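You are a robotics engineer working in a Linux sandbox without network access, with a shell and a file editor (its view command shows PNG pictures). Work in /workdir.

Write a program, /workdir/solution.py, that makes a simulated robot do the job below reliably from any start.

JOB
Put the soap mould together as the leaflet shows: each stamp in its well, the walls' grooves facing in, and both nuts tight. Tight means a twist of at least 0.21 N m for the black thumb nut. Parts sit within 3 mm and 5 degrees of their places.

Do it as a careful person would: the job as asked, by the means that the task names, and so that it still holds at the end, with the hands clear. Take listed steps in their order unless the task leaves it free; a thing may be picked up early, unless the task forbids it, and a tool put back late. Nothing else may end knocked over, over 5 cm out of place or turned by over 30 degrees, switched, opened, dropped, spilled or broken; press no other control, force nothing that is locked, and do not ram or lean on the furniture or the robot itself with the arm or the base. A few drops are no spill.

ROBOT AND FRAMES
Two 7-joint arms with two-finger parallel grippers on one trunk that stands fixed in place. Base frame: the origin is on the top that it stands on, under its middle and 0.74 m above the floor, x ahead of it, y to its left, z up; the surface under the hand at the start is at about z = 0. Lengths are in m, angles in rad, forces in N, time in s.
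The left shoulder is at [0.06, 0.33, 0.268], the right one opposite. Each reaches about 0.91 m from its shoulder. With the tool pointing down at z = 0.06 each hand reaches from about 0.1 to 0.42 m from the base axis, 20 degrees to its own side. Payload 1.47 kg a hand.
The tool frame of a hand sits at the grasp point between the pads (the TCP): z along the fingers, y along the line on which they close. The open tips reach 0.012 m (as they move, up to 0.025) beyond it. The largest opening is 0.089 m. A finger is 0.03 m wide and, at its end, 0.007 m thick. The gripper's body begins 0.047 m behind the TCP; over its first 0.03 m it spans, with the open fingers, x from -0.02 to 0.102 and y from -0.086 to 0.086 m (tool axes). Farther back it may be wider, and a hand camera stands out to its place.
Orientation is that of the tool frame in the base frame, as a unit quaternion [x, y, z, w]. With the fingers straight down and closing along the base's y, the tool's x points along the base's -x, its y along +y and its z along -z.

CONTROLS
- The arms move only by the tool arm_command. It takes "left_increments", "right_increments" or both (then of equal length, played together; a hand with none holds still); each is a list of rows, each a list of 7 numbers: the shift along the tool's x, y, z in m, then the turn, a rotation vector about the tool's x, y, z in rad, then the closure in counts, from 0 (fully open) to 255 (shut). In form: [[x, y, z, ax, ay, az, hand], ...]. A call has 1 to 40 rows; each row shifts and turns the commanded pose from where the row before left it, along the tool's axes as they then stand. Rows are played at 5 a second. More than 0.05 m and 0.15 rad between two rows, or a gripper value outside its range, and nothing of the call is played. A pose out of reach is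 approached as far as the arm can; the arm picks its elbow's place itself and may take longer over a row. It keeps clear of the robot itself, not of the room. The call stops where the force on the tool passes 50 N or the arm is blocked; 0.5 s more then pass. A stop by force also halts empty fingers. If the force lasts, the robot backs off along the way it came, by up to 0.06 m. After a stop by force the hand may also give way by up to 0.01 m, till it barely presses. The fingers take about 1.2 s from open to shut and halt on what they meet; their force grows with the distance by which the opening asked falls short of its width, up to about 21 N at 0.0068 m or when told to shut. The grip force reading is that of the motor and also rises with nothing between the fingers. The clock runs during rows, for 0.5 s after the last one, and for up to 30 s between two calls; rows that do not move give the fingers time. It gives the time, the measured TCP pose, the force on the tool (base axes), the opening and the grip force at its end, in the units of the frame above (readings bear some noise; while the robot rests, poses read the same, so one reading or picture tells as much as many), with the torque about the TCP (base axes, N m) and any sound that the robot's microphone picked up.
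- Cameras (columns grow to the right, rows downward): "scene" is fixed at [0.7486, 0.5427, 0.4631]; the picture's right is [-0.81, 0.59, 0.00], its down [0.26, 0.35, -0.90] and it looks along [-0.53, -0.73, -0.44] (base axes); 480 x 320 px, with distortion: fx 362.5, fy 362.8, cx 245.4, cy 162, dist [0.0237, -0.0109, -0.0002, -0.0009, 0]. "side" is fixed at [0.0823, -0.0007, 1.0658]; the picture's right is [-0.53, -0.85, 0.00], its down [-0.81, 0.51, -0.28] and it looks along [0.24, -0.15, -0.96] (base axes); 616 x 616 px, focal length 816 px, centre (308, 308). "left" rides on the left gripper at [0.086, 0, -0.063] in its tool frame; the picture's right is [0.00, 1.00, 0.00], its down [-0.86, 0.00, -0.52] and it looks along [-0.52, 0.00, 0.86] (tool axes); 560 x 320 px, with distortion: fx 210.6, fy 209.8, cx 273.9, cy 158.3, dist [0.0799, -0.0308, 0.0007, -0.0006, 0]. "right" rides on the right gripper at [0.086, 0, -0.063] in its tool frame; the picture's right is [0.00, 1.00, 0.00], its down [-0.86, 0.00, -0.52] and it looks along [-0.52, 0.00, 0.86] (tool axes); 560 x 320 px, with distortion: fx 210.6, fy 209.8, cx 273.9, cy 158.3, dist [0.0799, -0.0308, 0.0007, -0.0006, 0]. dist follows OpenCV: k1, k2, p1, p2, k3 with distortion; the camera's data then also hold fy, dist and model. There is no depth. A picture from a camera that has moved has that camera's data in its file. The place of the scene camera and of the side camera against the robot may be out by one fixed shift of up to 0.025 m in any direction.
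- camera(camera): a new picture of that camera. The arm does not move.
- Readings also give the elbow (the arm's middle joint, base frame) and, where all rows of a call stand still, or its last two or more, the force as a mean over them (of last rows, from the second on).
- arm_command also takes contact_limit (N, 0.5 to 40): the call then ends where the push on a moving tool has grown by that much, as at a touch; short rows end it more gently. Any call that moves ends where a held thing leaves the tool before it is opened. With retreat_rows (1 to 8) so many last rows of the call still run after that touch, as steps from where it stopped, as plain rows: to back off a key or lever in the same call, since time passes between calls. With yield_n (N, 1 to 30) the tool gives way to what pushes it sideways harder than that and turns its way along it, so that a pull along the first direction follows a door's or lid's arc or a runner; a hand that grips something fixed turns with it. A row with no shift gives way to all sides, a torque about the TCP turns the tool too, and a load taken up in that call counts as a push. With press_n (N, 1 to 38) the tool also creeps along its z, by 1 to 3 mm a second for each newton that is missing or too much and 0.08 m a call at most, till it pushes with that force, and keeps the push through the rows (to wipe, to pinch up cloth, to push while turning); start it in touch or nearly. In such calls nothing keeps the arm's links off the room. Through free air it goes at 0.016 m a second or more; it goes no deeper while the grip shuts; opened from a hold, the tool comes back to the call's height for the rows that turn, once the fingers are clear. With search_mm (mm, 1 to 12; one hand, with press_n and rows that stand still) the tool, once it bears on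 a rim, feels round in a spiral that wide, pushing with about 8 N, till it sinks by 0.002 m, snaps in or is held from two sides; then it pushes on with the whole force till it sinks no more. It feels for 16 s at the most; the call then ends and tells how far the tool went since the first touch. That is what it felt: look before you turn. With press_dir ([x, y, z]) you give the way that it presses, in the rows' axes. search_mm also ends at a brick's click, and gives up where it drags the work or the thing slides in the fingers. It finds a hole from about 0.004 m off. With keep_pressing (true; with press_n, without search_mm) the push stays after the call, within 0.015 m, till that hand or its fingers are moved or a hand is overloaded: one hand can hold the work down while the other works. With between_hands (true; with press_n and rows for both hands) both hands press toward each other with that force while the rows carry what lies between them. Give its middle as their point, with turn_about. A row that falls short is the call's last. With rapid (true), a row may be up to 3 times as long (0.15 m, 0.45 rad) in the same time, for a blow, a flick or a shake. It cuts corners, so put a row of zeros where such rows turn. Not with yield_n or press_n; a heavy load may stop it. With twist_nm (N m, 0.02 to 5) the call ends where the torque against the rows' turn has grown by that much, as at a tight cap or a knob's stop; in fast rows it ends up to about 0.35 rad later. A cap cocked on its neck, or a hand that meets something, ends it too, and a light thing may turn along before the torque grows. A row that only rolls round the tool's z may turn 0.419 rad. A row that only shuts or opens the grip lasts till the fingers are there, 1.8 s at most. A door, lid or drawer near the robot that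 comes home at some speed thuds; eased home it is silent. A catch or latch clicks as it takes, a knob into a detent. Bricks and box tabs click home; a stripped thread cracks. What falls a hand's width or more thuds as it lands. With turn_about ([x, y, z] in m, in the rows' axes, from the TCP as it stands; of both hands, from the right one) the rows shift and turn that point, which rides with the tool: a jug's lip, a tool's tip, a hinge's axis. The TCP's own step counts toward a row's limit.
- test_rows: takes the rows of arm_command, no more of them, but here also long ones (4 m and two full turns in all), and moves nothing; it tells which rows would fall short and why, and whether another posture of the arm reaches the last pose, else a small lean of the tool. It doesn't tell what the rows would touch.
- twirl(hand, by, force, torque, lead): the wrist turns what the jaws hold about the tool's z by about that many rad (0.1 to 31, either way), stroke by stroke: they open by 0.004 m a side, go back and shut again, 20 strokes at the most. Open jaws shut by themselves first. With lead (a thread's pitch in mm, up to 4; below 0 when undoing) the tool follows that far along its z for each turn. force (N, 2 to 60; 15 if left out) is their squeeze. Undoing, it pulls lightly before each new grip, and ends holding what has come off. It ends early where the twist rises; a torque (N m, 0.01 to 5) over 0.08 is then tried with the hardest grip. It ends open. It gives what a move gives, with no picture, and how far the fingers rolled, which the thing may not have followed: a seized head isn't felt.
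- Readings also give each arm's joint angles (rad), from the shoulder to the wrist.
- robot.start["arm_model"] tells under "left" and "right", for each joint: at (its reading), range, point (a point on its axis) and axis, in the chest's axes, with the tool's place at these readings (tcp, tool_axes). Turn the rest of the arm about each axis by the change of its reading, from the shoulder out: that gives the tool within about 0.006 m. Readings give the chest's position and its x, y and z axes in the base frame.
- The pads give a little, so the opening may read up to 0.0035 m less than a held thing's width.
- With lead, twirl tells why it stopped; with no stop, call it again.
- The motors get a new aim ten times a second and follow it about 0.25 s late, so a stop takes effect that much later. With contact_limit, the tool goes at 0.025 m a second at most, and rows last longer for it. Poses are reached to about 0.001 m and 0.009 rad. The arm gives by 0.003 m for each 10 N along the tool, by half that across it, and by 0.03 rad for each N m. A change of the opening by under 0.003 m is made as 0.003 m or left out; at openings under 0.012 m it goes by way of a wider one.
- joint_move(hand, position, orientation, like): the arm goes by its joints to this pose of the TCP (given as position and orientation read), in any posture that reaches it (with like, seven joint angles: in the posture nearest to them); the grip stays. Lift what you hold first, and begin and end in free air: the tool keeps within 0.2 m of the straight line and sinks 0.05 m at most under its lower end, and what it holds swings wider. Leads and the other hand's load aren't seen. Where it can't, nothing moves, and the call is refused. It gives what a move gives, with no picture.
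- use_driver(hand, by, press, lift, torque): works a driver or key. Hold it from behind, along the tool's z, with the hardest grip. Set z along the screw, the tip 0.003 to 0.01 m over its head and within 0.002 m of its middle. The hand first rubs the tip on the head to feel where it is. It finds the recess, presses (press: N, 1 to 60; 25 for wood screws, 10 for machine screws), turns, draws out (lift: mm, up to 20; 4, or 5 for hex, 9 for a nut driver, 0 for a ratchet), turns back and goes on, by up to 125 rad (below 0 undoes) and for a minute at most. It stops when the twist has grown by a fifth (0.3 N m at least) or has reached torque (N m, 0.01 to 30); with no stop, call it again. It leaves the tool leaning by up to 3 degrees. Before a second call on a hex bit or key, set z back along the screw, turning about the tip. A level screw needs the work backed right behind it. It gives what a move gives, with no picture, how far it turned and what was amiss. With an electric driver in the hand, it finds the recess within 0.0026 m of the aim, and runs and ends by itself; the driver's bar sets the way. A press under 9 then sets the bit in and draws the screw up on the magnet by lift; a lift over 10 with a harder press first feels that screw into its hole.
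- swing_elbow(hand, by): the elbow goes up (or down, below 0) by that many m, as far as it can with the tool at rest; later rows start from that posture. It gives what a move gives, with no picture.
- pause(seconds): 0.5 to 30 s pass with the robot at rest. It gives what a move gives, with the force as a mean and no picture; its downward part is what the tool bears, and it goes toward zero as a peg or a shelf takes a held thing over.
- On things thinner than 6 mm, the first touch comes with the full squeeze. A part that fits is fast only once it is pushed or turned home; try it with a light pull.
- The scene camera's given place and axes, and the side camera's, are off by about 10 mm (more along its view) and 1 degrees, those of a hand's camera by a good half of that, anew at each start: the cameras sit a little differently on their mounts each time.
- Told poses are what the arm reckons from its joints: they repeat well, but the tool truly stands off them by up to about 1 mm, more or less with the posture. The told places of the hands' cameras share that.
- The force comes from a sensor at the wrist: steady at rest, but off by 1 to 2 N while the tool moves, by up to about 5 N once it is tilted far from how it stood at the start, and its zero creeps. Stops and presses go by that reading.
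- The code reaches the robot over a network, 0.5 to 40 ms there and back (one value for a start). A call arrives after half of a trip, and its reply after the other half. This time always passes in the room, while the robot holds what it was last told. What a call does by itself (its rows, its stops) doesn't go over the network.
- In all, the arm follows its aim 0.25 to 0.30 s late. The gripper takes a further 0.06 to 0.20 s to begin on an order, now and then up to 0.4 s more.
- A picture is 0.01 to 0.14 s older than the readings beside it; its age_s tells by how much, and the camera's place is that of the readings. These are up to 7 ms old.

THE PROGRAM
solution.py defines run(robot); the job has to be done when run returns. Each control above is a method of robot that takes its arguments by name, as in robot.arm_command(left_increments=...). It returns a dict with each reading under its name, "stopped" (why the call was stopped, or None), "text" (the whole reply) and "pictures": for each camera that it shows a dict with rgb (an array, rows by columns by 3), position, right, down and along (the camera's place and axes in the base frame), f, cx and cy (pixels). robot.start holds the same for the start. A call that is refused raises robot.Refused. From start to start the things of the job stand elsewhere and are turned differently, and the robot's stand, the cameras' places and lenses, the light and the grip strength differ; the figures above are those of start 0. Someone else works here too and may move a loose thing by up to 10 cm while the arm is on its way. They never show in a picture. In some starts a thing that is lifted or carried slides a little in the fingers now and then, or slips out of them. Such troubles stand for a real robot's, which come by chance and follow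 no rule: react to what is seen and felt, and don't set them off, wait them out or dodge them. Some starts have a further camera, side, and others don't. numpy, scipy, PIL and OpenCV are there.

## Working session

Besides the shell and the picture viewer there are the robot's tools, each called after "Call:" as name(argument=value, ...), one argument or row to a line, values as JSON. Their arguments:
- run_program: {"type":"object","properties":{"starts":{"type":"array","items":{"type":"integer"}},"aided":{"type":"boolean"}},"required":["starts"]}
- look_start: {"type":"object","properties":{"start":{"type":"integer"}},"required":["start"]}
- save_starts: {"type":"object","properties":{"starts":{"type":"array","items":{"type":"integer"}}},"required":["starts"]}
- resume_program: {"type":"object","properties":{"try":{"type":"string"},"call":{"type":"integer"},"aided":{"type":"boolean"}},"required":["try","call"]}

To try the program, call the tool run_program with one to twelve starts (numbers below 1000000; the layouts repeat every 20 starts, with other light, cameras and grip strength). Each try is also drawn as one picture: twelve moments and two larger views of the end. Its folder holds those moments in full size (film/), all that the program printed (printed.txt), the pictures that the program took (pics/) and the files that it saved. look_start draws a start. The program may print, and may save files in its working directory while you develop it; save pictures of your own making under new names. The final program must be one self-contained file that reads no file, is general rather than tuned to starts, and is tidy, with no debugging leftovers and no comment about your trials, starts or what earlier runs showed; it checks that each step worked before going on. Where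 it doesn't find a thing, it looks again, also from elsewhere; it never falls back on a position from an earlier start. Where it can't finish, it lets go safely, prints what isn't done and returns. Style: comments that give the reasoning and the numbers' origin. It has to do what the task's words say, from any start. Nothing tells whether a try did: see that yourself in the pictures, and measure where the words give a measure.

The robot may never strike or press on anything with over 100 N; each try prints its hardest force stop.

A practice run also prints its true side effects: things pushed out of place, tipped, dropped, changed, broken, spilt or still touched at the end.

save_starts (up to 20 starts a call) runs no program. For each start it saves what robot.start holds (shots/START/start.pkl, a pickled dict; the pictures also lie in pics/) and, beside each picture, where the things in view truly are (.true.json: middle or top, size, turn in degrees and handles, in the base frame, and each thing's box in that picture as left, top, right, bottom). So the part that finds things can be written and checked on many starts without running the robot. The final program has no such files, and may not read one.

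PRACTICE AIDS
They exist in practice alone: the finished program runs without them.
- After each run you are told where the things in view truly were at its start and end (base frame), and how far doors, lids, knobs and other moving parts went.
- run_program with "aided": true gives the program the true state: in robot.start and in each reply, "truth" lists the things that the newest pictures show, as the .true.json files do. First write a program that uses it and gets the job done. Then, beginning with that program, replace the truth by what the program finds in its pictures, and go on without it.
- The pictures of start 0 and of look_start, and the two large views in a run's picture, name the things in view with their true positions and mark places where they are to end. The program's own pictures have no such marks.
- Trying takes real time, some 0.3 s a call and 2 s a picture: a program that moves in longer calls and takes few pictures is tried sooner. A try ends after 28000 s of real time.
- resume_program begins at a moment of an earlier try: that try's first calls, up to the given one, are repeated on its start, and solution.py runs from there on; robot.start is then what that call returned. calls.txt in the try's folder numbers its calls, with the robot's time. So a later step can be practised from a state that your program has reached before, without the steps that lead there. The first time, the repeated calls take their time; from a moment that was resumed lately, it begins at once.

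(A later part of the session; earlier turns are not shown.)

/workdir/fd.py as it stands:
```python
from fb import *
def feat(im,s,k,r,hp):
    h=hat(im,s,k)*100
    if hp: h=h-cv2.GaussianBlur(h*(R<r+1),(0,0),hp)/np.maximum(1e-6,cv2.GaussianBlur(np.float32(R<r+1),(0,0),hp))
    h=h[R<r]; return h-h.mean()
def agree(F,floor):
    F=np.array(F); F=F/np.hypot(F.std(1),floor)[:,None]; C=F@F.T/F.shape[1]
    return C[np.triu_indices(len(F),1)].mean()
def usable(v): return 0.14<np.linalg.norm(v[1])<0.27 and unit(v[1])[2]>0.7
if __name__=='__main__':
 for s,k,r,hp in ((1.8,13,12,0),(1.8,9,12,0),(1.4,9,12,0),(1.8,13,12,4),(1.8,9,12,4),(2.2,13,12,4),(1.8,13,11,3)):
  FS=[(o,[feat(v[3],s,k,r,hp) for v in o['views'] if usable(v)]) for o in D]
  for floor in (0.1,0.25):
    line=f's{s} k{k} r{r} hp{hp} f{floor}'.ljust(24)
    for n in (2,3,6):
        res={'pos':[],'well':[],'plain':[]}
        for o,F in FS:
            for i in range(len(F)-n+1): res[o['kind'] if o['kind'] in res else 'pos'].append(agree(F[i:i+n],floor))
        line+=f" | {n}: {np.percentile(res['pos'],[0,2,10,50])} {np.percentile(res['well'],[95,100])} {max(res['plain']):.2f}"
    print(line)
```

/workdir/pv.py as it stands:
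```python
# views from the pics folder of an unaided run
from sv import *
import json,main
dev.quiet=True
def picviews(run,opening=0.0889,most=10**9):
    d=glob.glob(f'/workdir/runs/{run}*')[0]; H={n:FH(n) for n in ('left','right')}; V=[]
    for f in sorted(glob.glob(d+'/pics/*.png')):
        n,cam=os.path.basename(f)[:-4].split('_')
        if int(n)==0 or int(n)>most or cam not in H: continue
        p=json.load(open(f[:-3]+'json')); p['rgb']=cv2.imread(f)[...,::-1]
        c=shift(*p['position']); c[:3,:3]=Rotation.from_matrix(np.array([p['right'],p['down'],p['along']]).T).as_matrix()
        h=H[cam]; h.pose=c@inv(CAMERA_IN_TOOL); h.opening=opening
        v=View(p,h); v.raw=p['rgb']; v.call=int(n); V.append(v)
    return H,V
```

Call:
run_program(
  starts=[255,261,262,264,266,269],
  aided=true,
)

```text
start 255: the program ran to its end; ended at 873 s after 619 calls; force stops 0; side effects: none; picture: runs/039_start255/film.png
truly, at the start (base frame, m): soap mould base middle [0.328, -0.01, 0.047], turned -13.0 degrees; long wall middle [0.23, 0.295, 0.028], turned 90.0 degrees; short wall middle [0.386, 0.359, 0.028], turned 90.0 degrees; cross divider middle [0.438, 0.362, 0.028], turned -90.0 degrees; long wall middle [0.282, 0.295, 0.028], turned 90.0 degrees; short wall middle [0.468, 0.343, 0.028], turned 98.0 degrees; cross divider middle [0.438, 0.228, 0.028], turned -90.0 degrees; long divider middle [0.334, 0.295, 0.028], turned -90.0 degrees; lavender stamp middle [0.334, -0.438, 0.007], turned 137.0 degrees; lavender stamp middle [0.309, -0.221, 0.015], turned 60.0 degrees; pine stamp middle [0.379, -0.193, 0.015], turned 107.0 degrees; pine stamp middle [0.379, -0.286, 0.015], turned -90.0 degrees; honey stamp middle [0.514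, -0.29, 0.012], turned -178.0 degrees; honey stamp middle [0.451, -0.286, 0.015], turned -90.0 degrees; clamp bar middle [0.35, -0.349, 0.022], turned 0.0 degrees; black thumb nut middle [0.253, -0.437, 0.009], turned -44.0 degrees
truly, at the end (base frame, m): soap mould base middle [0.328, -0.01, 0.047], turned -13.0 degrees; long wall middle [0.23, 0.295, 0.028], turned 90.0 degrees; short wall middle [0.386, 0.359, 0.028], turned 90.0 degrees; cross divider middle [0.438, 0.362, 0.028], turned -90.0 degrees; long wall middle [0.282, 0.295, 0.028], turned 90.0 degrees; short wall middle [0.468, 0.343, 0.028], turned 98.0 degrees; cross divider middle [0.438, 0.228, 0.028], turned -90.0 degrees; long divider middle [0.334, 0.295, 0.028], turned -90.0 degrees; lavender stamp middle [0.274, 0.03, 0.035], turned -85.0 degrees; lavender stamp middle [0.262, -0.022, 0.035], turned 147.0 degrees; pine stamp middle [0.334, 0.016, 0.035], turned 124.0 degrees; pine stamp middle [0.322, -0.036, 0.035], turned 148.0 degrees; honey stamp middle [0.395, 0.003, 0.035], turned -158.0 degrees; honey stamp middle [0.383, -0.05, 0.035], turned 177.0 degrees; clamp bar middle [0.35, -0.349, 0.022], turned 0.0 degrees; black thumb nut middle [0.253, -0.437, 0.009], turned -44.0 degrees
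Trying again: the lavender stamp does not sit right.
Trying again: the lavender stamp slipped out of the fingers.
Trying again: the pine stamp does not sit right.
Trying again: the honey stamp does not sit right.
Giving up: test over. Not fitted: 2 x long wall, 2 x short wall, 1 x long divider, 2 x cross divider, 1 x clamp bar, 2 x thumb nut.

start 261: the program ran to its end; ended at 1530 s after 975 calls; force stops 0; side effects: none; picture: runs/039_start261/film.png
truly, at the start (base frame, m): soap mould base middle [0.309, -0.107, 0.047], turned -88.0 degrees; long wall middle [0.188, 0.201, 0.028], turned 88.0 degrees; short wall middle [0.347, 0.259, 0.028], turned 88.0 degrees; cross divider middle [0.399, 0.26, 0.028], turned -92.0 degrees; long wall middle [0.24, 0.199, 0.028], turned 88.0 degrees; short wall middle [0.342, 0.131, 0.028], turned 88.0 degrees; cross divider middle [0.394, 0.126, 0.028], turned -92.0 degrees; long divider middle [0.292, 0.197, 0.028], turned -92.0 degrees; lavender stamp middle [0.228, -0.552, 0.007], turned 70.0 degrees; lavender stamp middle [0.257, -0.386, 0.015], turned -90.0 degrees; pine stamp middle [0.329, -0.316, 0.015], turned -90.0 degrees; pine stamp middle [0.344, -0.371, 0.015], turned -179.0 degrees; honey stamp middle [0.401, -0.316, 0.015], turned -90.0 degrees; honey stamp middle [0.401, -0.386, 0.015], turned -90.0 degrees; clamp bar middle [0.301, -0.465, 0.022], turned 0.0 degrees; black thumb nut middle [0.217, -0.324, 0.017], turned 47.0 degrees
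truly, at the end (base frame, m): soap mould base middle [0.309, -0.107, 0.047], turned -88.0 degrees; long wall middle [0.188, 0.201, 0.028], turned 88.0 degrees; short wall middle [0.347, 0.259, 0.028], turned 88.0 degrees; cross divider middle [0.399, 0.26, 0.028], turned -92.0 degrees; long wall middle [0.24, 0.199, 0.028], turned 88.0 degrees; short wall middle [0.342, 0.131, 0.028], turned 88.0 degrees; cross divider middle [0.394, 0.126, 0.028], turned -92.0 degrees; long divider middle [0.292, 0.197, 0.028], turned -92.0 degrees; lavender stamp middle [0.279, -0.046, 0.035], turned -122.0 degrees; lavender stamp middle [0.334, -0.044, 0.035], turned 2.0 degrees; pine stamp middle [0.282, -0.108, 0.035], turned -106.0 degrees; pine stamp middle [0.336, -0.106, 0.035], turned -131.0 degrees; honey stamp middle [0.339, -0.168, 0.035], turned -147.0 degrees; honey stamp middle [0.285, -0.17, 0.035], turned -43.0 degrees; clamp bar middle [0.301, -0.465, 0.022], turned 0.0 degrees; black thumb nut middle [0.217, -0.324, 0.017], turned 47.0 degrees
Trying again: the lavender stamp does not sit right.
Trying again: the pine stamp does not sit right.
Trying again: the honey stamp does not sit right.
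Trying again: the honey stamp lies otherwise than it seemed.
Giving up: test over. Not fitted: 2 x long wall, 2 x short wall, 1 x long divider, 2 x cross divider, 1 x clamp bar, 2 x thumb nut.

start 262: the program ran to its end; ended at 855 s after 585 calls; force stops 0; side effects: none; picture: runs/039_start262/film.png
truly, at the start (base frame, m): soap mould base middle [0.31, -0.096, 0.047], turned -9.0 degrees; long wall middle [0.217, 0.195, 0.028], turned 89.0 degrees; short wall middle [0.374, 0.256, 0.028], turned 89.0 degrees; cross divider middle [0.426, 0.258, 0.028], turned -91.0 degrees; long wall middle [0.29, 0.154, 0.028], turned 91.0 degrees; short wall middle [0.402, 0.185, 0.028], turned -89.0 degrees; cross divider middle [0.423, 0.124, 0.028], turned -91.0 degrees; long divider middle [0.321, 0.193, 0.028], turned -91.0 degrees; lavender stamp middle [0.283, -0.293, 0.015], turned 87.0 degrees; lavender stamp middle [0.307, -0.386, 0.015], turned -90.0 degrees; pine stamp middle [0.507, -0.38, 0.013], turned -180.0 degrees; pine stamp middle [0.379, -0.386, 0.015], turned -90.0 degrees; honey stamp middle [0.423, -0.279, 0.013], turned 60.0 degrees; honey stamp middle [0.429, -0.38, 0.015], turned -173.0 degrees; clamp bar middle [0.35, -0.449, 0.022], turned 0.0 degrees; black thumb nut middle [0.211, -0.263, 0.009], turned 98.0 degrees
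truly, at the end (base frame, m): soap mould base middle [0.31, -0.096, 0.047], turned -9.0 degrees; long wall middle [0.217, 0.195, 0.028], turned 89.0 degrees; short wall middle [0.374, 0.256, 0.028], turned 89.0 degrees; cross divider middle [0.426, 0.258, 0.028], turned -91.0 degrees; long wall middle [0.29, 0.154, 0.028], turned 91.0 degrees; short wall middle [0.402, 0.185, 0.028], turned -89.0 degrees; cross divider middle [0.423, 0.124, 0.028], turned -91.0 degrees; long divider middle [0.321, 0.193, 0.028], turned -91.0 degrees; lavender stamp middle [0.253, -0.06, 0.035], turned 178.0 degrees; lavender stamp middle [0.244, -0.112, 0.035], turned -69.0 degrees; pine stamp middle [0.305, -0.122, 0.035], turned -131.0 degrees; pine stamp middle [0.314, -0.069, 0.035], turned 134.0 degrees; honey stamp middle [0.366, -0.133, 0.035], turned -55.0 degrees; honey stamp middle [0.376, -0.079, 0.035], turned -93.0 degrees; clamp bar middle [0.35, -0.449, 0.022], turned 0.0 degrees; black thumb nut middle [0.211, -0.263, 0.009], turned 98.0 degrees
Trying again: the lavender stamp does not sit right.
Trying again: the pine stamp does not sit right.
Trying again: the honey stamp does not sit right.
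Giving up: test over. Not fitted: 2 x long wall, 2 x short wall, 1 x long divider, 2 x cross divider, 1 x clamp bar, 2 x thumb nut.

start 264: the program ran to its end; ended at 1045 s after 700 calls; force stops 0; side effects: none; picture: runs/039_start264/film.png
truly, at the start (base frame, m): soap mould base middle [0.358, -0.105, 0.047], turned -91.0 degrees; long wall middle [0.23, 0.195, 0.028], turned 90.0 degrees; short wall middle [0.386, 0.259, 0.028], turned 90.0 degrees; cross divider middle [0.438, 0.262, 0.028], turned -90.0 degrees; long wall middle [0.282, 0.195, 0.028], turned 90.0 degrees; short wall middle [0.386, 0.131, 0.028], turned 90.0 degrees; cross divider middle [0.438, 0.128, 0.028], turned -90.0 degrees; long divider middle [0.334, 0.195, 0.028], turned -90.0 degrees; lavender stamp middle [0.257, -0.33, 0.015], turned 115.0 degrees; lavender stamp middle [0.321, -0.339, 0.015], turned -161.0 degrees; pine stamp middle [0.379, -0.316, 0.015], turned -90.0 degrees; pine stamp middle [0.379, -0.386, 0.015], turned -90.0 degrees; honey stamp middle [0.436, -0.328, 0.015], turned -126.0 degrees; honey stamp middle [0.451, -0.386, 0.015], turned -90.0 degrees; clamp bar middle [0.259, -0.456, 0.02], turned -4.0 degrees; black thumb nut middle [0.221, -0.269, 0.009], turned 65.0 degrees
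truly, at the end (base frame, m): soap mould base middle [0.358, -0.105, 0.047], turned -91.0 degrees; long wall middle [0.23, 0.195, 0.028], turned 90.0 degrees; short wall middle [0.386, 0.259, 0.028], turned 90.0 degrees; cross divider middle [0.438, 0.262, 0.028], turned -90.0 degrees; long wall middle [0.282, 0.195, 0.028], turned 90.0 degrees; short wall middle [0.386, 0.131, 0.028], turned 90.0 degrees; cross divider middle [0.438, 0.128, 0.028], turned -90.0 degrees; long divider middle [0.334, 0.195, 0.028], turned -90.0 degrees; lavender stamp middle [0.331, -0.043, 0.035], turned -140.0 degrees; lavender stamp middle [0.386, -0.044, 0.035], turned -117.0 degrees; pine stamp middle [0.385, -0.106, 0.035], turned -46.0 degrees; pine stamp middle [0.331, -0.105, 0.035], turned 149.0 degrees; honey stamp middle [0.331, -0.167, 0.035], turned -56.0 degrees; honey stamp middle [0.385, -0.168, 0.035], turned -136.0 degrees; clamp bar middle [0.259, -0.456, 0.02], turned -4.0 degrees; black thumb nut middle [0.221, -0.269, 0.009], turned 65.0 degrees
Trying again: the lavender stamp does not sit right.
Trying again: the pine stamp does not sit right.
Trying again: the honey stamp does not sit right.
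Trying again: the honey stamp does not sit right.
Trying again: the honey stamp does not sit right.
Giving up: test over. Not fitted: 2 x long wall, 2 x short wall, 1 x long divider, 2 x cross divider, 1 x clamp bar, 2 x thumb nut.

start 266: the program ran to its end; ended at 789 s after 538 calls; force stops 0; side effects: none; picture: runs/039_start266/film.png
truly, at the start (base frame, m): soap mould base middle [0.37, -0.01, 0.047], turned -92.0 degrees; long wall middle [0.216, 0.173, 0.028], turned 117.0 degrees; short wall middle [0.386, 0.359, 0.028], turned 90.0 degrees; cross divider middle [0.438, 0.362, 0.028], turned -90.0 degrees; long wall middle [0.36, 0.348, 0.028], turned -88.0 degrees; short wall middle [0.386, 0.231, 0.028], turned 90.0 degrees; cross divider middle [0.438, 0.228, 0.028], turned -90.0 degrees; long divider middle [0.334, 0.295, 0.028], turned -90.0 degrees; lavender stamp middle [0.228, -0.297, 0.015], turned 15.0 degrees; lavender stamp middle [0.289, -0.204, 0.015], turned 82.0 degrees; pine stamp middle [0.379, -0.216, 0.015], turned -90.0 degrees; pine stamp middle [0.379, -0.286, 0.015], turned -90.0 degrees; honey stamp middle [0.516, -0.254, 0.011], turned 77.0 degrees; honey stamp middle [0.451, -0.286, 0.015], turned -90.0 degrees; clamp bar middle [0.35, -0.349, 0.022], turned 0.0 degrees; black thumb nut middle [0.282, -0.441, 0.009], turned -59.0 degrees
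truly, at the end (base frame, m): soap mould base middle [0.37, -0.01, 0.047], turned -92.0 degrees; long wall middle [0.216, 0.173, 0.028], turned 117.0 degrees; short wall middle [0.386, 0.359, 0.028], turned 90.0 degrees; cross divider middle [0.438, 0.362, 0.028], turned -90.0 degrees; long wall middle [0.36, 0.348, 0.028], turned -88.0 degrees; short wall middle [0.386, 0.231, 0.028], turned 90.0 degrees; cross divider middle [0.438, 0.228, 0.028], turned -90.0 degrees; long divider middle [0.334, 0.295, 0.028], turned -90.0 degrees; lavender stamp middle [0.346, 0.053, 0.035], turned -93.0 degrees; lavender stamp middle [0.399, 0.051, 0.035], turned 65.0 degrees; pine stamp middle [0.343, -0.008, 0.035], turned -107.0 degrees; pine stamp middle [0.397, -0.011, 0.035], turned 135.0 degrees; honey stamp middle [0.34, -0.071, 0.035], turned 93.0 degrees; honey stamp middle [0.395, -0.073, 0.035], turned 50.0 degrees; clamp bar middle [0.35, -0.349, 0.022], turned 0.0 degrees; black thumb nut middle [0.282, -0.441, 0.009], turned -59.0 degrees
Trying again: the pine stamp does not sit right.
Trying again: the honey stamp does not sit right.
Giving up: test over. Not fitted: 2 x long wall, 2 x short wall, 1 x long divider, 2 x cross divider, 1 x clamp bar, 2 x thumb nut.

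start 269: the program ran to its end; ended at 857 s after 594 calls; force stops 0; side effects: none; picture: runs/039_start269/film.png
truly, at the start (base frame, m): soap mould base middle [0.355, -0.01, 0.047], turned -90.0 degrees; long wall middle [0.23, 0.295, 0.028], turned 90.0 degrees; short wall middle [0.386, 0.359, 0.028], turned 90.0 degrees; cross divider middle [0.438, 0.362, 0.028], turned -90.0 degrees; long wall middle [0.282, 0.295, 0.028], turned 90.0 degrees; short wall middle [0.214, 0.183, 0.028], turned -1.0 degrees; cross divider middle [0.438, 0.228, 0.028], turned -90.0 degrees; long divider middle [0.334, 0.295, 0.028], turned -90.0 degrees; lavender stamp middle [0.25, -0.435, 0.007], turned 91.0 degrees; lavender stamp middle [0.325, -0.445, 0.007], turned -89.0 degrees; pine stamp middle [0.191, -0.238, 0.012], turned 1.0 degrees; pine stamp middle [0.395, -0.268, 0.015], turned 96.0 degrees; honey stamp middle [0.513, -0.295, 0.012], turned -118.0 degrees; honey stamp middle [0.451, -0.286, 0.015], turned -90.0 degrees; clamp bar middle [0.35, -0.349, 0.022], turned 0.0 degrees; black thumb nut middle [0.23, -0.171, 0.009], turned 65.0 degrees
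truly, at the end (base frame, m): soap mould base middle [0.355, -0.01, 0.047], turned -90.0 degrees; long wall middle [0.23, 0.295, 0.028], turned 90.0 degrees; short wall middle [0.386, 0.359, 0.028], turned 90.0 degrees; cross divider middle [0.438, 0.362, 0.028], turned -90.0 degrees; long wall middle [0.282, 0.295, 0.028], turned 90.0 degrees; short wall middle [0.214, 0.183, 0.028], turned -1.0 degrees; cross divider middle [0.438, 0.228, 0.028], turned -90.0 degrees; long divider middle [0.334, 0.295, 0.028], turned -90.0 degrees; lavender stamp middle [0.328, 0.053, 0.035], turned 150.0 degrees; lavender stamp middle [0.382, 0.053, 0.035], turned -14.0 degrees; pine stamp middle [0.382, -0.01, 0.035], turned 50.0 degrees; pine stamp middle [0.328, -0.01, 0.035], turned 125.0 degrees; honey stamp middle [0.328, -0.071, 0.035], turned -94.0 degrees; honey stamp middle [0.382, -0.072, 0.035], turned 53.0 degrees; clamp bar middle [0.35, -0.349, 0.022], turned 0.0 degrees; black thumb nut middle [0.23, -0.171, 0.009], turned 65.0 degrees
Trying again: the lavender stamp does not sit right.
Trying again: the pine stamp does not sit right.
Trying again: the honey stamp does not sit right.
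Giving up: test over. Not fitted: 2 x long wall, 2 x short wall, 1 x long divider, 2 x cross divider, 1 x clamp bar, 2 x thumb nut.
```

```bash
cd /workdir; cp final.py solution.py; for d in runs/039_start*; do echo == $d; grep -E "motif|FACE|LIE|MISHAP|spare|handover" $d/dev.txt | sed -E 's/<[^>]*>//g' | cut -c1-70 | awk '{printf "%s; ", $0} END {print ""}' | sed -E 's/ +/ /g; s/ stamp//g'; done; cat endpics.py
```

```text
== runs/039_start255
83 motif 2 [39.34]; 83 FACE lavender motif; 83 LIE lavender; 83 handover lavender right ; 128 motif 3 [-6.80 1.46 8.86]; 140 motif 7 [8.86 9.15 11.94 16.18]; 140 FACE lavender plain; 140 MISHAP the lavender does not sit right ; 146 motif 2 [2.84]; 158 motif 6 [3.40 4.46 7.28 11.95]; 158 FACE lavender plain; 158 handover lavender right ; 185 MISHAP the lavender slipped out of the fingers ; 206 motif 2 [24.02]; 218 motif 6 [30.52 39.41 48.98 62.06]; 218 FACE lavender motif; 248 motif 3 [17.77 31.94 47.52]; 248 FACE lavender motif; 254 motif 2 [62.48]; 254 FACE lavender motif; 286 motif 3 [21.08 24.25 27.64]; 286 FACE lavender motif; 292 motif 2 [39.46]; 292 FACE pine motif; 292 LIE pine; 292 handover pine right ; 337 motif 3 [-4.43 6.97 14.10]; 349 motif 7 [9.34 10.17 12.50 14.10]; 349 FACE pine plain; 349 MISHAP the pine does not sit right ; 357 motif 2 [-2.38]; 369 motif 6 [2.84 3.10 4.72 5.35]; 369 FACE pine plain; 369 handover pine right ; 413 motif 3 [34.49 44.31 55.25]; 413 FACE pine motif; 421 motif 2 [46.55]; 421 FACE pine motif; 452 motif 3 [35.78 40.35 62.41]; 452 FACE pine motif; 458 motif 2 [41.82]; 458 FACE honey motif; 458 LIE honey; 458 handover honey right ; 502 motif 3 [-5.85 -2.76 3.28]; 514 motif 7 [3.28 4.06 7.72 8.69]; 514 FACE honey plain; 514 MISHAP the honey does not sit right ; 522 motif 2 [0.02]; 534 motif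 6 [0.46 0.63 1.79 2.01]; 534 FACE honey plain; 534 handover honey right ; 577 motif 3 [58.96 60.55 79.76]; 577 FACE honey motif; 585 motif 2 [60.26]; 585 FACE honey motif; 618 motif 3 [38.58 46.27 58.53]; 618 FACE honey motif; 
== runs/039_start261
83 motif 2 [78.00]; 83 FACE lavender motif; 83 LIE lavender; 83 handover lavender right ; 128 motif 3 [-5.72 -1.27 12.34]; 140 motif 7 [6.04 6.26 11.97 12.34]; 140 FACE lavender plain; 140 MISHAP the lavender does not sit right ; 148 motif 2 [-0.63]; 160 motif 6 [0.64 0.98 1.20 1.33]; 160 FACE lavender plain; 160 handover lavender right ; 203 motif 3 [19.42 38.65 50.17]; 203 FACE lavender motif; 211 motif 2 [16.77]; 223 motif 6 [45.51 61.81 70.11 87.97]; 223 FACE lavender motif; 253 motif 3 [51.89 57.59 58.52]; 253 FACE lavender motif; 259 motif 2 [33.07]; 259 FACE pine motif; 259 LIE pine; 259 handover pine right ; 302 motif 3 [-5.75 -3.00 -0.61]; 314 motif 7 [0.21 0.27 1.29 8.87]; 314 FACE pine plain; 314 MISHAP the pine does not sit right ; 322 motif 2 [-0.65]; 334 motif 6 [1.27 1.60 2.03 5.34]; 334 FACE pine plain; 334 handover pine left ; 379 motif 3 [18.52 44.23 54.99]; 379 FACE pine motif; 385 motif 2 [39.23]; 385 FACE pine motif; 416 motif 3 [58.19 61.44 64.59]; 416 FACE pine motif; 422 motif 2 [48.15]; 422 FACE honey motif; 422 LIE honey; 422 handover honey right ; 466 motif 3 [1.00 1.47 6.18]; 478 motif 7 [1.00 1.47 2.85 6.18]; 478 FACE honey plain; 478 MISHAP the honey does not sit right ; 486 motif 2 [0.22]; 498 motif 6 [1.03 1.14 2.47 2.77]; 498 FACE honey plain; 498 handover honey left ; 504 MISHAP the honey lies otherwise than it seemed ; 536 motif 3 [-2.24 11.29 50.38]; 536 FACE honey motif; 567 motif 3 [18.18 34.58 52.06]; 567 FACE honey motif; 906 motif 2 [0.36]; 918 motif 6 [1.19 1.28 1.30 15.81]; 918 FACE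 honey plain; 918 handover honey left ; 974 motif 3 [32.76 35.73 62.43]; 974 FACE honey motif; 
== runs/039_start262
83 motif 2 [29.32]; 83 FACE lavender motif; 83 LIE lavender; 83 handover lavender right ; 128 motif 3 [-11.34 -1.52 0.44]; 140 motif 7 [8.34 14.77 15.09 17.18]; 140 FACE lavender plain; 140 MISHAP the lavender does not sit right ; 148 motif 2 [-6.19]; 160 motif 6 [0.17 2.84 4.54 11.09]; 160 FACE lavender plain; 160 handover lavender right ; 203 motif 3 [51.41 54.95 63.64]; 203 FACE lavender motif; 211 motif 2 [18.18]; 223 motif 6 [42.44 61.97 65.61 91.15]; 223 FACE lavender motif; 253 motif 3 [23.09 38.51 38.72]; 253 FACE lavender motif; 259 motif 2 [40.07]; 259 FACE pine motif; 259 LIE pine; 259 handover pine right ; 304 motif 3 [-12.54 0.45 2.83]; 316 motif 7 [5.66 9.21 12.22 16.73]; 316 FACE pine plain; 316 MISHAP the pine does not sit right ; 324 motif 2 [5.02]; 336 motif 6 [3.63 3.71 5.02 6.24]; 336 FACE pine plain; 336 handover pine left ; 381 motif 3 [20.62 33.95 44.44]; 381 FACE pine motif; 387 motif 2 [64.74]; 387 FACE pine motif; 420 motif 3 [21.16 35.57 45.48]; 420 FACE pine motif; 426 motif 2 [41.65]; 426 FACE honey motif; 426 LIE honey; 426 handover honey right ; 470 motif 3 [-9.04 3.13 4.01]; 482 motif 7 [5.73 7.28 8.38 12.38]; 482 FACE honey plain; 482 MISHAP the honey does not sit right ; 490 motif 2 [-0.16]; 502 motif 6 [0.27 1.10 1.71 8.73]; 502 FACE honey plain; 502 handover honey right ; 545 motif 3 [68.69 69.91 74.47]; 545 FACE honey motif; 553 motif 2 [61.76]; 553 FACE honey motif; 584 motif 3 [40.03 48.24 52.82]; 584 FACE honey motif; 
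== runs/039_start264
84 motif 2 [34.59]; 84 FACE lavender motif; 84 LIE lavender; 84 handover lavender right ; 128 motif 3 [0.93 3.97 9.94]; 140 motif 7 [6.55 7.46 8.29 9.94]; 140 FACE lavender plain; 140 MISHAP the lavender does not sit right ; 148 motif 2 [5.65]; 160 motif 6 [1.11 1.58 4.23 5.65]; 160 FACE lavender plain; 160 handover lavender right ; 203 motif 3 [13.40 17.98 49.93]; 203 FACE lavender motif; 211 motif 2 [22.79]; 223 motif 6 [44.89 59.82 63.80 89.00]; 223 FACE lavender motif; 253 motif 3 [22.98 37.05 38.52]; 253 FACE lavender motif; 259 motif 2 [42.70]; 259 FACE pine motif; 259 LIE pine; 259 handover pine right ; 304 motif 3 [0.70 1.51 4.55]; 316 motif 7 [5.31 11.48 13.22 16.70]; 316 FACE pine plain; 316 MISHAP the pine does not sit right ; 324 motif 2 [4.90]; 336 motif 6 [4.90 5.54 9.72 24.99]; 336 FACE pine plain; 336 handover pine left ; 381 motif 3 [37.00 44.10 54.85]; 381 FACE pine motif; 387 motif 2 [21.50]; 399 motif 6 [35.19 64.83 71.12 84.98]; 399 FACE pine motif; 429 motif 3 [23.68 27.40 36.66]; 429 FACE pine motif; 435 motif 2 [46.68]; 435 FACE honey motif; 435 LIE honey; 435 handover honey right ; 479 motif 3 [-0.11 1.13 6.08]; 491 motif 7 [1.31 2.30 4.31 6.08]; 491 FACE honey plain; 491 MISHAP the honey does not sit right ; 499 motif 2 [-0.66]; 511 motif 6 [4.18 4.59 7.02 31.34]; 511 FACE honey motif; 519 motif 3 [0.61 1.02 9.24]; 531 motif 7 [4.66 8.29 9.24 10.64]; 531 FACE honey plain; 531 MISHAP the honey does not sit right ; 549 motif 6 [4.07 5.49 7.52 13.43]; 561 motif 10 [13.43 13.77 16.75 21.63]; 561 FACE honey plain; 561 handover honey left ; 607 motif 3 [31.84 36.46 37.32]; 607 FACE honey motif; 607 MISHAP the honey does not sit right ; 613 motif 2 [19.13]; 625 motif 6 [48.43 56.87 57.88 63.51]; 625 FACE honey motif; 662 motif 3 [18.60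 42.42 46.24]; 662 FACE honey motif; 668 motif 2 [54.49]; 668 FACE honey motif; 699 motif 3 [34.02 42.51 61.34]; 699 FACE honey motif; 
== runs/039_start266
83 motif 2 [24.75]; 98 motif 6 [58.34 58.99 68.85 80.31]; 98 FACE lavender motif; 98 LIE lavender; 98 handover lavender right ; 142 motif 3 [-2.03 0.11 3.35]; 154 motif 7 [10.29 12.89 15.40 26.78]; 154 FACE lavender motif; 162 motif 2 [22.13]; 174 motif 6 [51.98 57.48 60.73 65.86]; 174 FACE lavender motif; 204 motif 3 [31.63 42.79 46.29]; 204 FACE lavender motif; 210 motif 2 [30.66]; 210 FACE pine motif; 210 LIE pine; 210 handover pine right ; 255 motif 3 [-8.95 -5.79 5.96]; 267 motif 7 [5.96 7.66 8.40 13.56]; 267 FACE pine plain; 267 MISHAP the pine does not sit right ; 275 motif 2 [-3.54]; 287 motif 6 [0.29 0.86 4.34 7.93]; 287 FACE pine plain; 287 handover pine left ; 332 motif 3 [40.69 42.37 43.30]; 332 FACE pine motif; 338 motif 2 [51.56]; 338 FACE pine motif; 369 motif 3 [22.86 33.95 47.49]; 369 FACE pine motif; 375 motif 2 [65.93]; 375 FACE honey motif; 375 LIE honey; 375 handover honey right ; 420 motif 3 [-7.96 2.82 12.38]; 432 motif 7 [6.49 6.86 11.58 12.38]; 432 FACE honey plain; 432 MISHAP the honey does not sit right ; 440 motif 2 [-4.30]; 452 motif 6 [3.35 3.94 4.40 7.23]; 452 FACE honey plain; 452 handover honey right ; 495 motif 3 [55.51 57.61 76.75]; 495 FACE honey motif; 503 motif 2 [49.47]; 503 FACE honey motif; 537 motif 3 [29.43 41.38 45.01]; 537 FACE honey motif; 
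== runs/039_start269
83 motif 2 [68.91]; 83 FACE lavender motif; 83 LIE lavender; 83 handover lavender right ; 127 motif 3 [-3.28 3.35 15.06]; 139 motif 7 [11.46 12.69 15.06 23.12]; 139 FACE lavender plain; 139 MISHAP the lavender does not sit right ; 145 motif 2 [-0.74]; 157 motif 6 [13.43 16.12 23.88 24.87]; 157 FACE lavender plain; 157 handover lavender right ; 211 motif 3 [18.15 33.94 34.90]; 211 FACE lavender motif; 219 motif 2 [73.13]; 219 FACE lavender motif; 250 motif 3 [30.03 34.10 48.72]; 250 FACE lavender motif; 256 motif 2 [10.45]; 272 motif 6 [31.30 37.87 37.89 60.00]; 272 FACE pine motif; 272 LIE pine; 272 handover pine right ; 314 motif 3 [-2.82 -2.60 3.26]; 326 motif 7 [12.98 15.89 16.00 16.04]; 326 FACE pine plain; 326 MISHAP the pine does not sit right ; 334 motif 2 [1.52]; 346 motif 6 [2.29 2.38 4.07 8.63]; 346 FACE pine plain; 346 handover pine right ; 390 motif 3 [50.47 59.61 61.82]; 390 FACE pine motif; 398 motif 2 [35.40]; 398 FACE pine motif; 429 motif 3 [28.72 31.01 33.74]; 429 FACE pine motif; 435 motif 2 [39.75]; 435 FACE honey motif; 435 LIE honey; 435 handover honey right ; 479 motif 3 [-7.97 5.21 12.91]; 491 motif 7 [5.34 6.54 6.92 12.91]; 491 FACE honey plain; 491 MISHAP the honey does not sit right ; 499 motif 2 [0.34]; 511 motif 6 [0.48 0.60 0.78 1.28]; 511 FACE honey plain; 511 handover honey right ; 554 motif 3 [58.64 64.58 73.16]; 554 FACE honey motif; 562 motif 2 [53.23]; 562 FACE honey motif; 593 motif 3 [12.75 17.05 38.50]; 593 FACE honey motif; 
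import glob,sys,cv2,numpy as np,os
ims=[]
for d in sorted(glob.glob(f'runs/{sys.argv[1]}_start*')):
    if len(sys.argv)>2 and d.split('start')[1] not in sys.argv[2:]: continue
    fs=sorted(glob.glob(d+'/pics/*.png'),key=lambda f:int(os.path.basename(f).split('_')[0]))
    for f in fs[-2:-1]:
        im=cv2.imread(f); im=(255*(im/255.)**0.75).astype(np.uint8); cv2.putText(im,d.split('start')[1],(5,20),0,0.7,(0,255,255),2); ims.append(im)
while len(ims)%3: ims.append(np.zeros_like(ims[0]))
cv2.imwrite('v/a.png',np.vstack([np.hstack(ims[i:i+3]) for i in range(0,len(ims),3)]))
```

```bash
cd /workdir && awk '$1>=478 && $1<=920' runs/039_start261/dev.txt | cut -c1-220 | grep -v -E "feed|motif|FACE" | head -70; echo; awk '$1>=561 && $1<=662' runs/039_start264/dev.txt | cut -c1-220; cat fe.py; cat faces.py
```

```text
478 MISHAP the honey stamp does not sit right 
486   measure honey stamp <338.4 -167.4 33.0|r1.1 p-0.0 y-171.8> 0.94 -> <338.9 -166.7 35.2|r-0.0 p0.0 y-171.8> 0.84
498 handover honey stamp left <2.2 0.0 -28.0|r0.0 p12.0 y0.0> <-0.0 0.0 25.5|r180.0 p-0.0 y90.0> <360.0 0.0 230.0|r76.8 p65.3 y-14.5>
504   last look [-0.0 -0.3 1.5]m 0.72 74.25
504   measure honey stamp <339.1 -167.6 37.7|r177.7 p-0.0 y6.5> 0.76 -> <340.1 -169.0 40.9|r175.0 p-1.5 y6.7> 0.75
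504 MISHAP the honey stamp lies otherwise than it seemed 
518 found honey stamp 1
530 found honey stamp 1 <441.9 -211.3 81.9|r89.3 p-0.0 y130.6> 0.59
536   measure honey stamp <401.2 -386.1 14.8|r1.6 p-0.0 y109.1> 0.86 -> <401.3 -386.1 14.8|r0.0 p-0.0 y109.1> 0.85
536 direct honey stamp right <0.0 0.0 23.5|r180.0 p-0.0 y0.0> 0.0540 0.25 [-0.16 0.00 0.00 2.70 0.00 0.44 -0.16] 1.00
542   last look [-0.3 0.3 -0.1]m 0.90 94.16
542   measure honey stamp <401.1 -386.0 14.8|r1.7 p-0.0 y102.5> 0.86 -> <401.3 -385.9 14.9|r0.0 p-0.0 y102.5> 0.83
544   last look [-0.7 0.2 -0.6]m 0.79 103.81
544   measure honey stamp <401.1 -385.9 14.8|r1.5 p-0.0 y92.9> 0.82 -> <401.2 -385.8 14.9|r0.0 p-0.0 y92.9> 0.79
547   shut 0.0357 [0.11 -0.79 -0.33] [0.12 0.03 0.00]
552   in hand [0.85 -0.04 0.01] [0.86 -0.03 0.01] [0.85 -0.04 0.01]
552   base <-0.3 0.1 -0.1|r-0.0 p-0.0 y-0.1> 0.76 238.50 0.76
554   in hand [0.77 -0.12 -0.01] [0.66 0.46 0.01] [0.77 -0.12 -0.01]
567   check honey stamp <-0.0 0.0 -0.4|r-0.6 p-0.4 y0.0> 0.92 188.71
573   refresh honey stamp <442.3 -211.7 81.1|r86.3 p-0.1 y129.4> 0.0000 116.28
573 found honey stamp 1
585 found honey stamp 1
597 found honey stamp 1 <441.9 -211.2 81.8|r90.0 p-0.0 y131.3> 0.59
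603   refresh honey stamp <442.1 -211.3 81.7|r89.4 p-0.0 y131.0> 0.0979 169.35
603 found honey stamp 1
615 found honey stamp 1
627 found honey stamp 1
672 fixture [np.float64(0.74), np.float64(0.57), np.float64(0.46)] [np.float64(0.41), np.float64(0.54), np.float64(0.29), np.float64(0.3), np.float64(0.33), np.float64(0.36)] <296.9 195.2 8.6|r0.1 p0.3 y-2.4>
672 fixture [np.float64(0.8), np.float64(0.68), np.float64(0.56)] [np.float64(0.63), np.float64(0.54), np.float64(0.7), np.float64(0.59), np.float64(0.37), np.float64(0.38)] <300.2 -377.8 7.2|r-0.3 p0.0 y0.0>
672 fixture [np.float64(0.79), np.float64(0.48), np.float64(0.45)] [np.float64(0.66), np.float64(0.66), np.float64(0.29), np.float64(0.29), np.float64(0.27), np.float64(0.27)] <259.2 418.2 70.3|r0.0 p0.0 y-0.2>
672 found honey stamp 1 <617.4 485.3 17.6|r79.3 p-0.2 y89.0> 0.34
680   refresh honey stamp <617.2 484.2 18.7|r82.4 p-0.5 y86.8> 0.0000 128.60
680 found honey stamp 1
697 found honey stamp 1
711 found honey stamp 1 <431.3 -210.4 78.7|r92.6 p-0.2 y142.1> 0.59
717   refresh honey stamp <431.5 -210.5 79.1|r91.2 p-0.2 y141.8> 0.0670 238.10
717 found honey stamp 1
729 found honey stamp 1
741 found honey stamp 1 <441.6 -211.1 81.7|r90.1 p-0.1 y130.4> 0.60
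747   refresh honey stamp <441.8 -211.4 81.5|r88.5 p-0.1 y130.4> 0.0971 170.25
747 found honey stamp 1
791 fixture [np.float64(0.73), np.float64(0.57), np.float64(0.46)] [np.float64(0.43), np.float64(0.54), np.float64(0.25), np.float64(0.26), np.float64(0.31), np.float64(0.31)] <296.9 195.1 8.4|r-0.1 p0.0 y-2.4>
791 fixture [np.float64(0.76), np.float64(0.57), np.float64(0.52)] [np.float64(0.69), np.float64(0.63), np.float64(0.39), np.float64(0.4), np.float64(0.47), np.float64(0.49)] <299.9 -377.8 7.2|r0.0 p0.0 y0.0>
791 fixture [np.float64(0.69), np.float64(0.41), np.float64(0.41)] [np.float64(0.52), np.float64(0.52), np.float64(0.24), np.float64(0.24), np.float64(0.34), np.float64(0.34)] <259.6 418.0 70.4|r0.1 p-0.1 y-180.0>
791 found honey stamp 1 <619.4 405.9 16.3|r25.8 p23.0 y-123.7> 0.44
799   refresh honey stamp <619.8 406.9 15.7|r29.0 p23.5 y-123.4> 0.0000 130.64
799 found honey stamp 1
811 found honey stamp 1
824 found honey stamp 1 <442.2 -211.6 81.2|r89.6 p-0.1 y130.9> 0.57
830   refresh honey stamp <442.2 -211.8 81.1|r88.6 p-0.1 y130.9> 0.0956 172.10
830 found honey stamp 1
842 found honey stamp 1
854 found honey stamp 1
862 no view <242.4 260.9 157.1|r180.0 p-15.0 y20.0>
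885 no view <242.4 -260.9 157.1|r180.0 p-15.0 y-20.0>
900 fixture [np.float64(0.69), np.float64(0.53), np.float64(0.47)] [np.float64(0.4), np.float64(0.51), np.float64(0.24), np.float64(0.24), np.float64(0.34), np.float64(0.32)] <297.3 195.6 8.4|r-0.1 p0.2 y-2.4>
900 fixture [np.float64(0.74), np.float64(0.53), np.float64(0.5)] [np.float64(0.75), np.float64(0.65), np.float64(0.39), np.float64(0.38), np.float64(0.47), np.float64(0.45)] <300.0 -382.4 7.9|r-0.0 p-0.0 y0.1>
900 fixture [np.float64(0.56), np.float64(0.37), np.float64(0.36)] [np.float64(0.36), np.float64(0.37), np.float64(0.22), np.float64(0.22), np.float64(0.28), np.float64(0.28)] <259.3 420.5 70.0|r0.1 p0.0 y-179.0>
900 found honey stamp 1 <338.2 -167.8 33.8|r-1.8 p-0.4 y0.0> 0.83
906   measure honey stamp <338.3 -167.5 33.4|r0.6 p-0.0 y136.8> 0.91 -> <338.8 -167.1 35.2|r-0.0 p0.0 y136.8> 0.83
918 handover honey stamp left <-3.6 0.0 -27.7|r0.0 p24.0 y0.0> <0.0 -0.0 23.5|r180.0 p-0.0 y-90.0> <360.0 0.0 230.0|r79.4 p40.9 y-16.0>

561   motif 10 [13.43 13.77 16.75 21.63]
561 FACE honey stamp <385.4 -168.2 35.1|r180.0 p-0.0 y0.0> plain
561 handover honey stamp left <-3.6 0.0 -27.7|r0.0 p24.0 y0.0> <0.0 -0.0 23.5|r180.0 p-0.0 y-90.0> <360.0 0.0 230.0|r79.4 p40.9 y-16.0>
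567   last look [0.9 -0.4 0.1]m 0.92 63.49
567   measure honey stamp <386.6 -169.6 37.3|r175.1 p-0.0 y-5.9> 0.81 -> <386.5 -169.5 36.7|r175.0 p0.2 y-5.9> 0.80
569   last look [0.5 -0.4 0.9]m 0.77 84.00
569   measure honey stamp <386.8 -169.6 37.3|r176.8 p-0.0 y-1.0> 0.77 -> <386.5 -168.7 35.3|r180.0 p0.0 y-1.0> 0.72
572   shut 0.0355 [-0.56 -0.40 1.39] [0.11 -0.03 0.03]
580   offered <-0.5 -3.9 2.0|r2.3 p-0.6 y-0.0> 0.45 82.65
582   offered <-0.3 -4.7 2.9|r5.3 p-1.4 y-0.1> 0.53 169.54
584   shut 0.0352 [0.87 0.04 -0.15] [-0.01 0.17 0.11]
591   in hand [0.49 -0.35 0.01] [0.45 10.17 -0.01] [0.49 -0.35 0.01]
591   base <0.0 0.1 -0.0|r-0.0 p-0.0 y-0.1> 0.77 254.40 0.77
593   in hand [0.42 -0.53 0.01] [0.60 8.86 0.02] [0.42 -0.53 0.01]
595   feed [-0.4 -0.2 -0.0]m [-0.15 -0.19 0.80] [-30.0 10.0 20.0]m True
607   check honey stamp <-1.0 -0.1 1.2|r1.9 p7.4 y0.1> 0.70 253.04
607   motif 3 [31.84 36.46 37.32]
607 FACE honey stamp <330.6 -166.2 36.4|r7.6 p-0.0 y-14.7> motif
607 MISHAP the honey stamp does not sit right 
613   measure honey stamp <330.7 -166.4 35.4|r9.1 p-0.0 y-24.0> 0.73 -> <331.3 -165.8 37.9|r9.0 p0.1 y-23.9> 0.70
613   motif 2 [19.13]
625   motif 6 [48.43 56.87 57.88 63.51]
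625 FACE honey stamp <331.3 -165.8 37.9|r9.0 p-0.0 y-23.5> motif
625 direct honey stamp right <-2.9 0.0 24.6|r180.0 p12.0 y-0.0> 0.0540 0.71 [0.54 -0.16 0.00 2.77 -0.06 0.58 -0.57] 1.36
630   last look [-0.3 0.6 1.5]m 0.66 94.88
630   measure honey stamp <330.6 -166.4 35.8|r7.6 p-0.0 y-21.4> 0.69 -> <329.8 -168.2 35.2|r0.0 p-0.0 y-21.4> 0.67
632   last look [0.6 2.0 3.4]m 0.63 103.00
632   measure honey stamp <328.8 -169.1 38.2|r10.8 p-0.0 y136.7> 0.87 -> <328.9 -168.9 38.4|r10.9 p-0.2 y136.6> 0.85
635   shut 0.0355 [-0.06 -0.12 0.43] [-20.0 0.0 10.0]m
640   in hand [0.44 -0.11 -0.01] [0.44 1.27 -0.00] [0.44 -0.11 -0.01]
640   base <-0.0 0.0 -0.0|r-0.0 p-0.0 y-0.1> 0.77 225.10 0.77
642   in hand [0.42 -0.10 -0.00] [0.48 2.50 -0.00] [0.42 -0.10 -0.00]
643   feed [-0.1 -0.1 5.2]m [-0.09 -0.14 0.56] [10.0 -30.0 30.0]m True
644   rubbed 0.0009 [-0.1 -0.3 4.9]m [-1.72 0.09 4.70] [0.05 -0.04 0.05]
645   rubbed 0.0014 [-0.3 -0.7 4.4]m [-0.27 -0.41 3.62] [0.00 -0.08 0.02]
646   rubbed 0.0019 [-0.1 -0.7 4.0]m [-0.71 -1.93 4.67] [-0.05 -0.08 0.01]
647   aside [0.0 -0.3 3.9]m [0.04 -0.40 3.81] [-0.02 -0.10 0.03]
648   rubbed 0.0024 [0.3 -0.1 3.8]m [-0.37 -0.12 0.38] [-0.01 -0.08 0.04]
649   feed [0.3 -0.1 3.8]m [-0.59 -0.34 0.66] [0.00 -0.06 0.03] True
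650   rubbed 0.0014 [0.0 -0.8 3.6]m [-0.03 -0.72 3.62] [-0.01 -0.09 0.02]
662   check honey stamp <-0.2 0.5 -0.1|r-0.8 p-0.9 y0.0> 0.85 191.33
662   motif 3 [18.60 42.42 46.24]
662 FACE honey stamp <331.2 -167.1 35.1|r1.2 p-0.0 y136.6> motif
from fd import *
def best(F,floor):
    F=np.array(F); F=F/np.hypot(F.std(1),floor)[:,None]; C=F@F.T/F.shape[1]
    return C[np.triu_indices(len(F),1)].max()
rng=np.random.default_rng(0)
def spoil(im,blur,noise):
    im=np.float32(im)
    if blur: im=cv2.GaussianBlur(im,(0,0),blur)
    n=cv2.GaussianBlur(rng.normal(size=im.shape[:2]),(0,0),1.5); return np.float32((im+(noise*n/n.std())[...,None]).clip(0,255))
for blur,noise in ((0,0),(2,0),(1.5,1.0)):
 print(blur,noise)
 for s,k,r in ((1.4,9,12),(1.4,9,13),(1.2,7,12),(1.8,9,12)):
  FS=[(o,[feat(spoil(v[3],blur,noise),s,k,r,0) for v in o['views'] if usable(v)]) for o in D]
  for floor in (0.15,0.25,0.4):
    line=f's{s} k{k} r{r} f{floor}'.ljust(18)
    for n in (2,3,6):
        res={'pos':[],'well':[],'plain':[]}
        for o,F in FS:
            for i in range(len(F)-n+1): res[o['kind'] if o['kind'] in res else 'pos'].append(best(F[i:i+n],floor))
        line+=f" | {n}: {np.percentile(res['pos'],[0,2,10] if n==6 else [10,25,50])} {np.percentile(res['well'],[95,100])} {max(res['plain']):.2f}"
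    print(line)
# stamp faces of an unaided run -> faces_<run>.pkl
from pv import *
import sys
def calibrated(run):
    H,V=picviews(run); B={}
    groups=[list(g) for _,g in itertools.groupby(V,key=lambda v:v.hand.name)]
    right,left=groups[1][-5:],groups[2][:5]
    T=truth(int(run.split('start')[1])%20); t=[t for t in T if 'base' in t['name']][0]
    base=shift(*t['centre'][:2],BASE_TOP)@turn(EZ,t['yaw']*DEG)
    for n,vs in (('right',right),('left',left)):
        f=calibrate(H[n],vs,base); B[n]=levelled(f.pose,BASE_TOP)
    for v in V: v.mask_fingers()
    return H,[v for v in V if v.call>left[-1].call],B,T
x,y=np.meshgrid(*[np.arange(-19,19.1,0.5)*MM]*2)
def patch(v,pose): return v.from_above(np.float32(apply(pose,np.stack([x,y,0*x+6.5*MM],-1))))
if __name__=='__main__':
  for run in sys.argv[1:]:
    H,V,B,T=calibrated(run); out=[]
    V=V[:70]
    for kind in STAMPS:
        for n in H:
            places=[('start',shift(*t['centre'])) for t in T if t['name']==kind.name]+[('seat',B[n]@turn(EZ,a)@s) for s in kind.seats for a in ((0,np.pi) if kind is not STAMPS[1] else (0,))]
            for where,pose in places:
                vs=[]
                for v in V:
                    d=v.pose[:3,3]-pose[:3,3]
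                    if v.hand is not H[n] or np.linalg.norm(d)>0.30 or unit(d)[2]<0.5: continue
                    im,seen=patch(v,pose); m=np.hypot(x,y)<14*MM
                    if seen[m].all() and kind.coloured(im)[m].mean()>0.9: vs.append(v)
                if len(vs)<2: continue
                th=examine(nearest_views(vs,pose[:3,3]),kind,pose,[2*MM]*3+[(10 if where=='start' else 0.5)*DEG]*3)
                if th.quality<0.5: continue
                p=disc_pose(th,EZ)
                out.append(dict(run=run,kind=kind.name,where=where,pose=p,views=[(v.call,v.pose[:3,3]-p[:3,3],v.project(p[None,:3,3])[0],np.float16(patch(v,p)[0])) for v in vs]))
    pickle.dump(out,open(f'v/faces_{run}.pkl','wb')); print(run,[(o['kind'][:3],o['where'],len(o['views'])) for o in out],flush=True)
```

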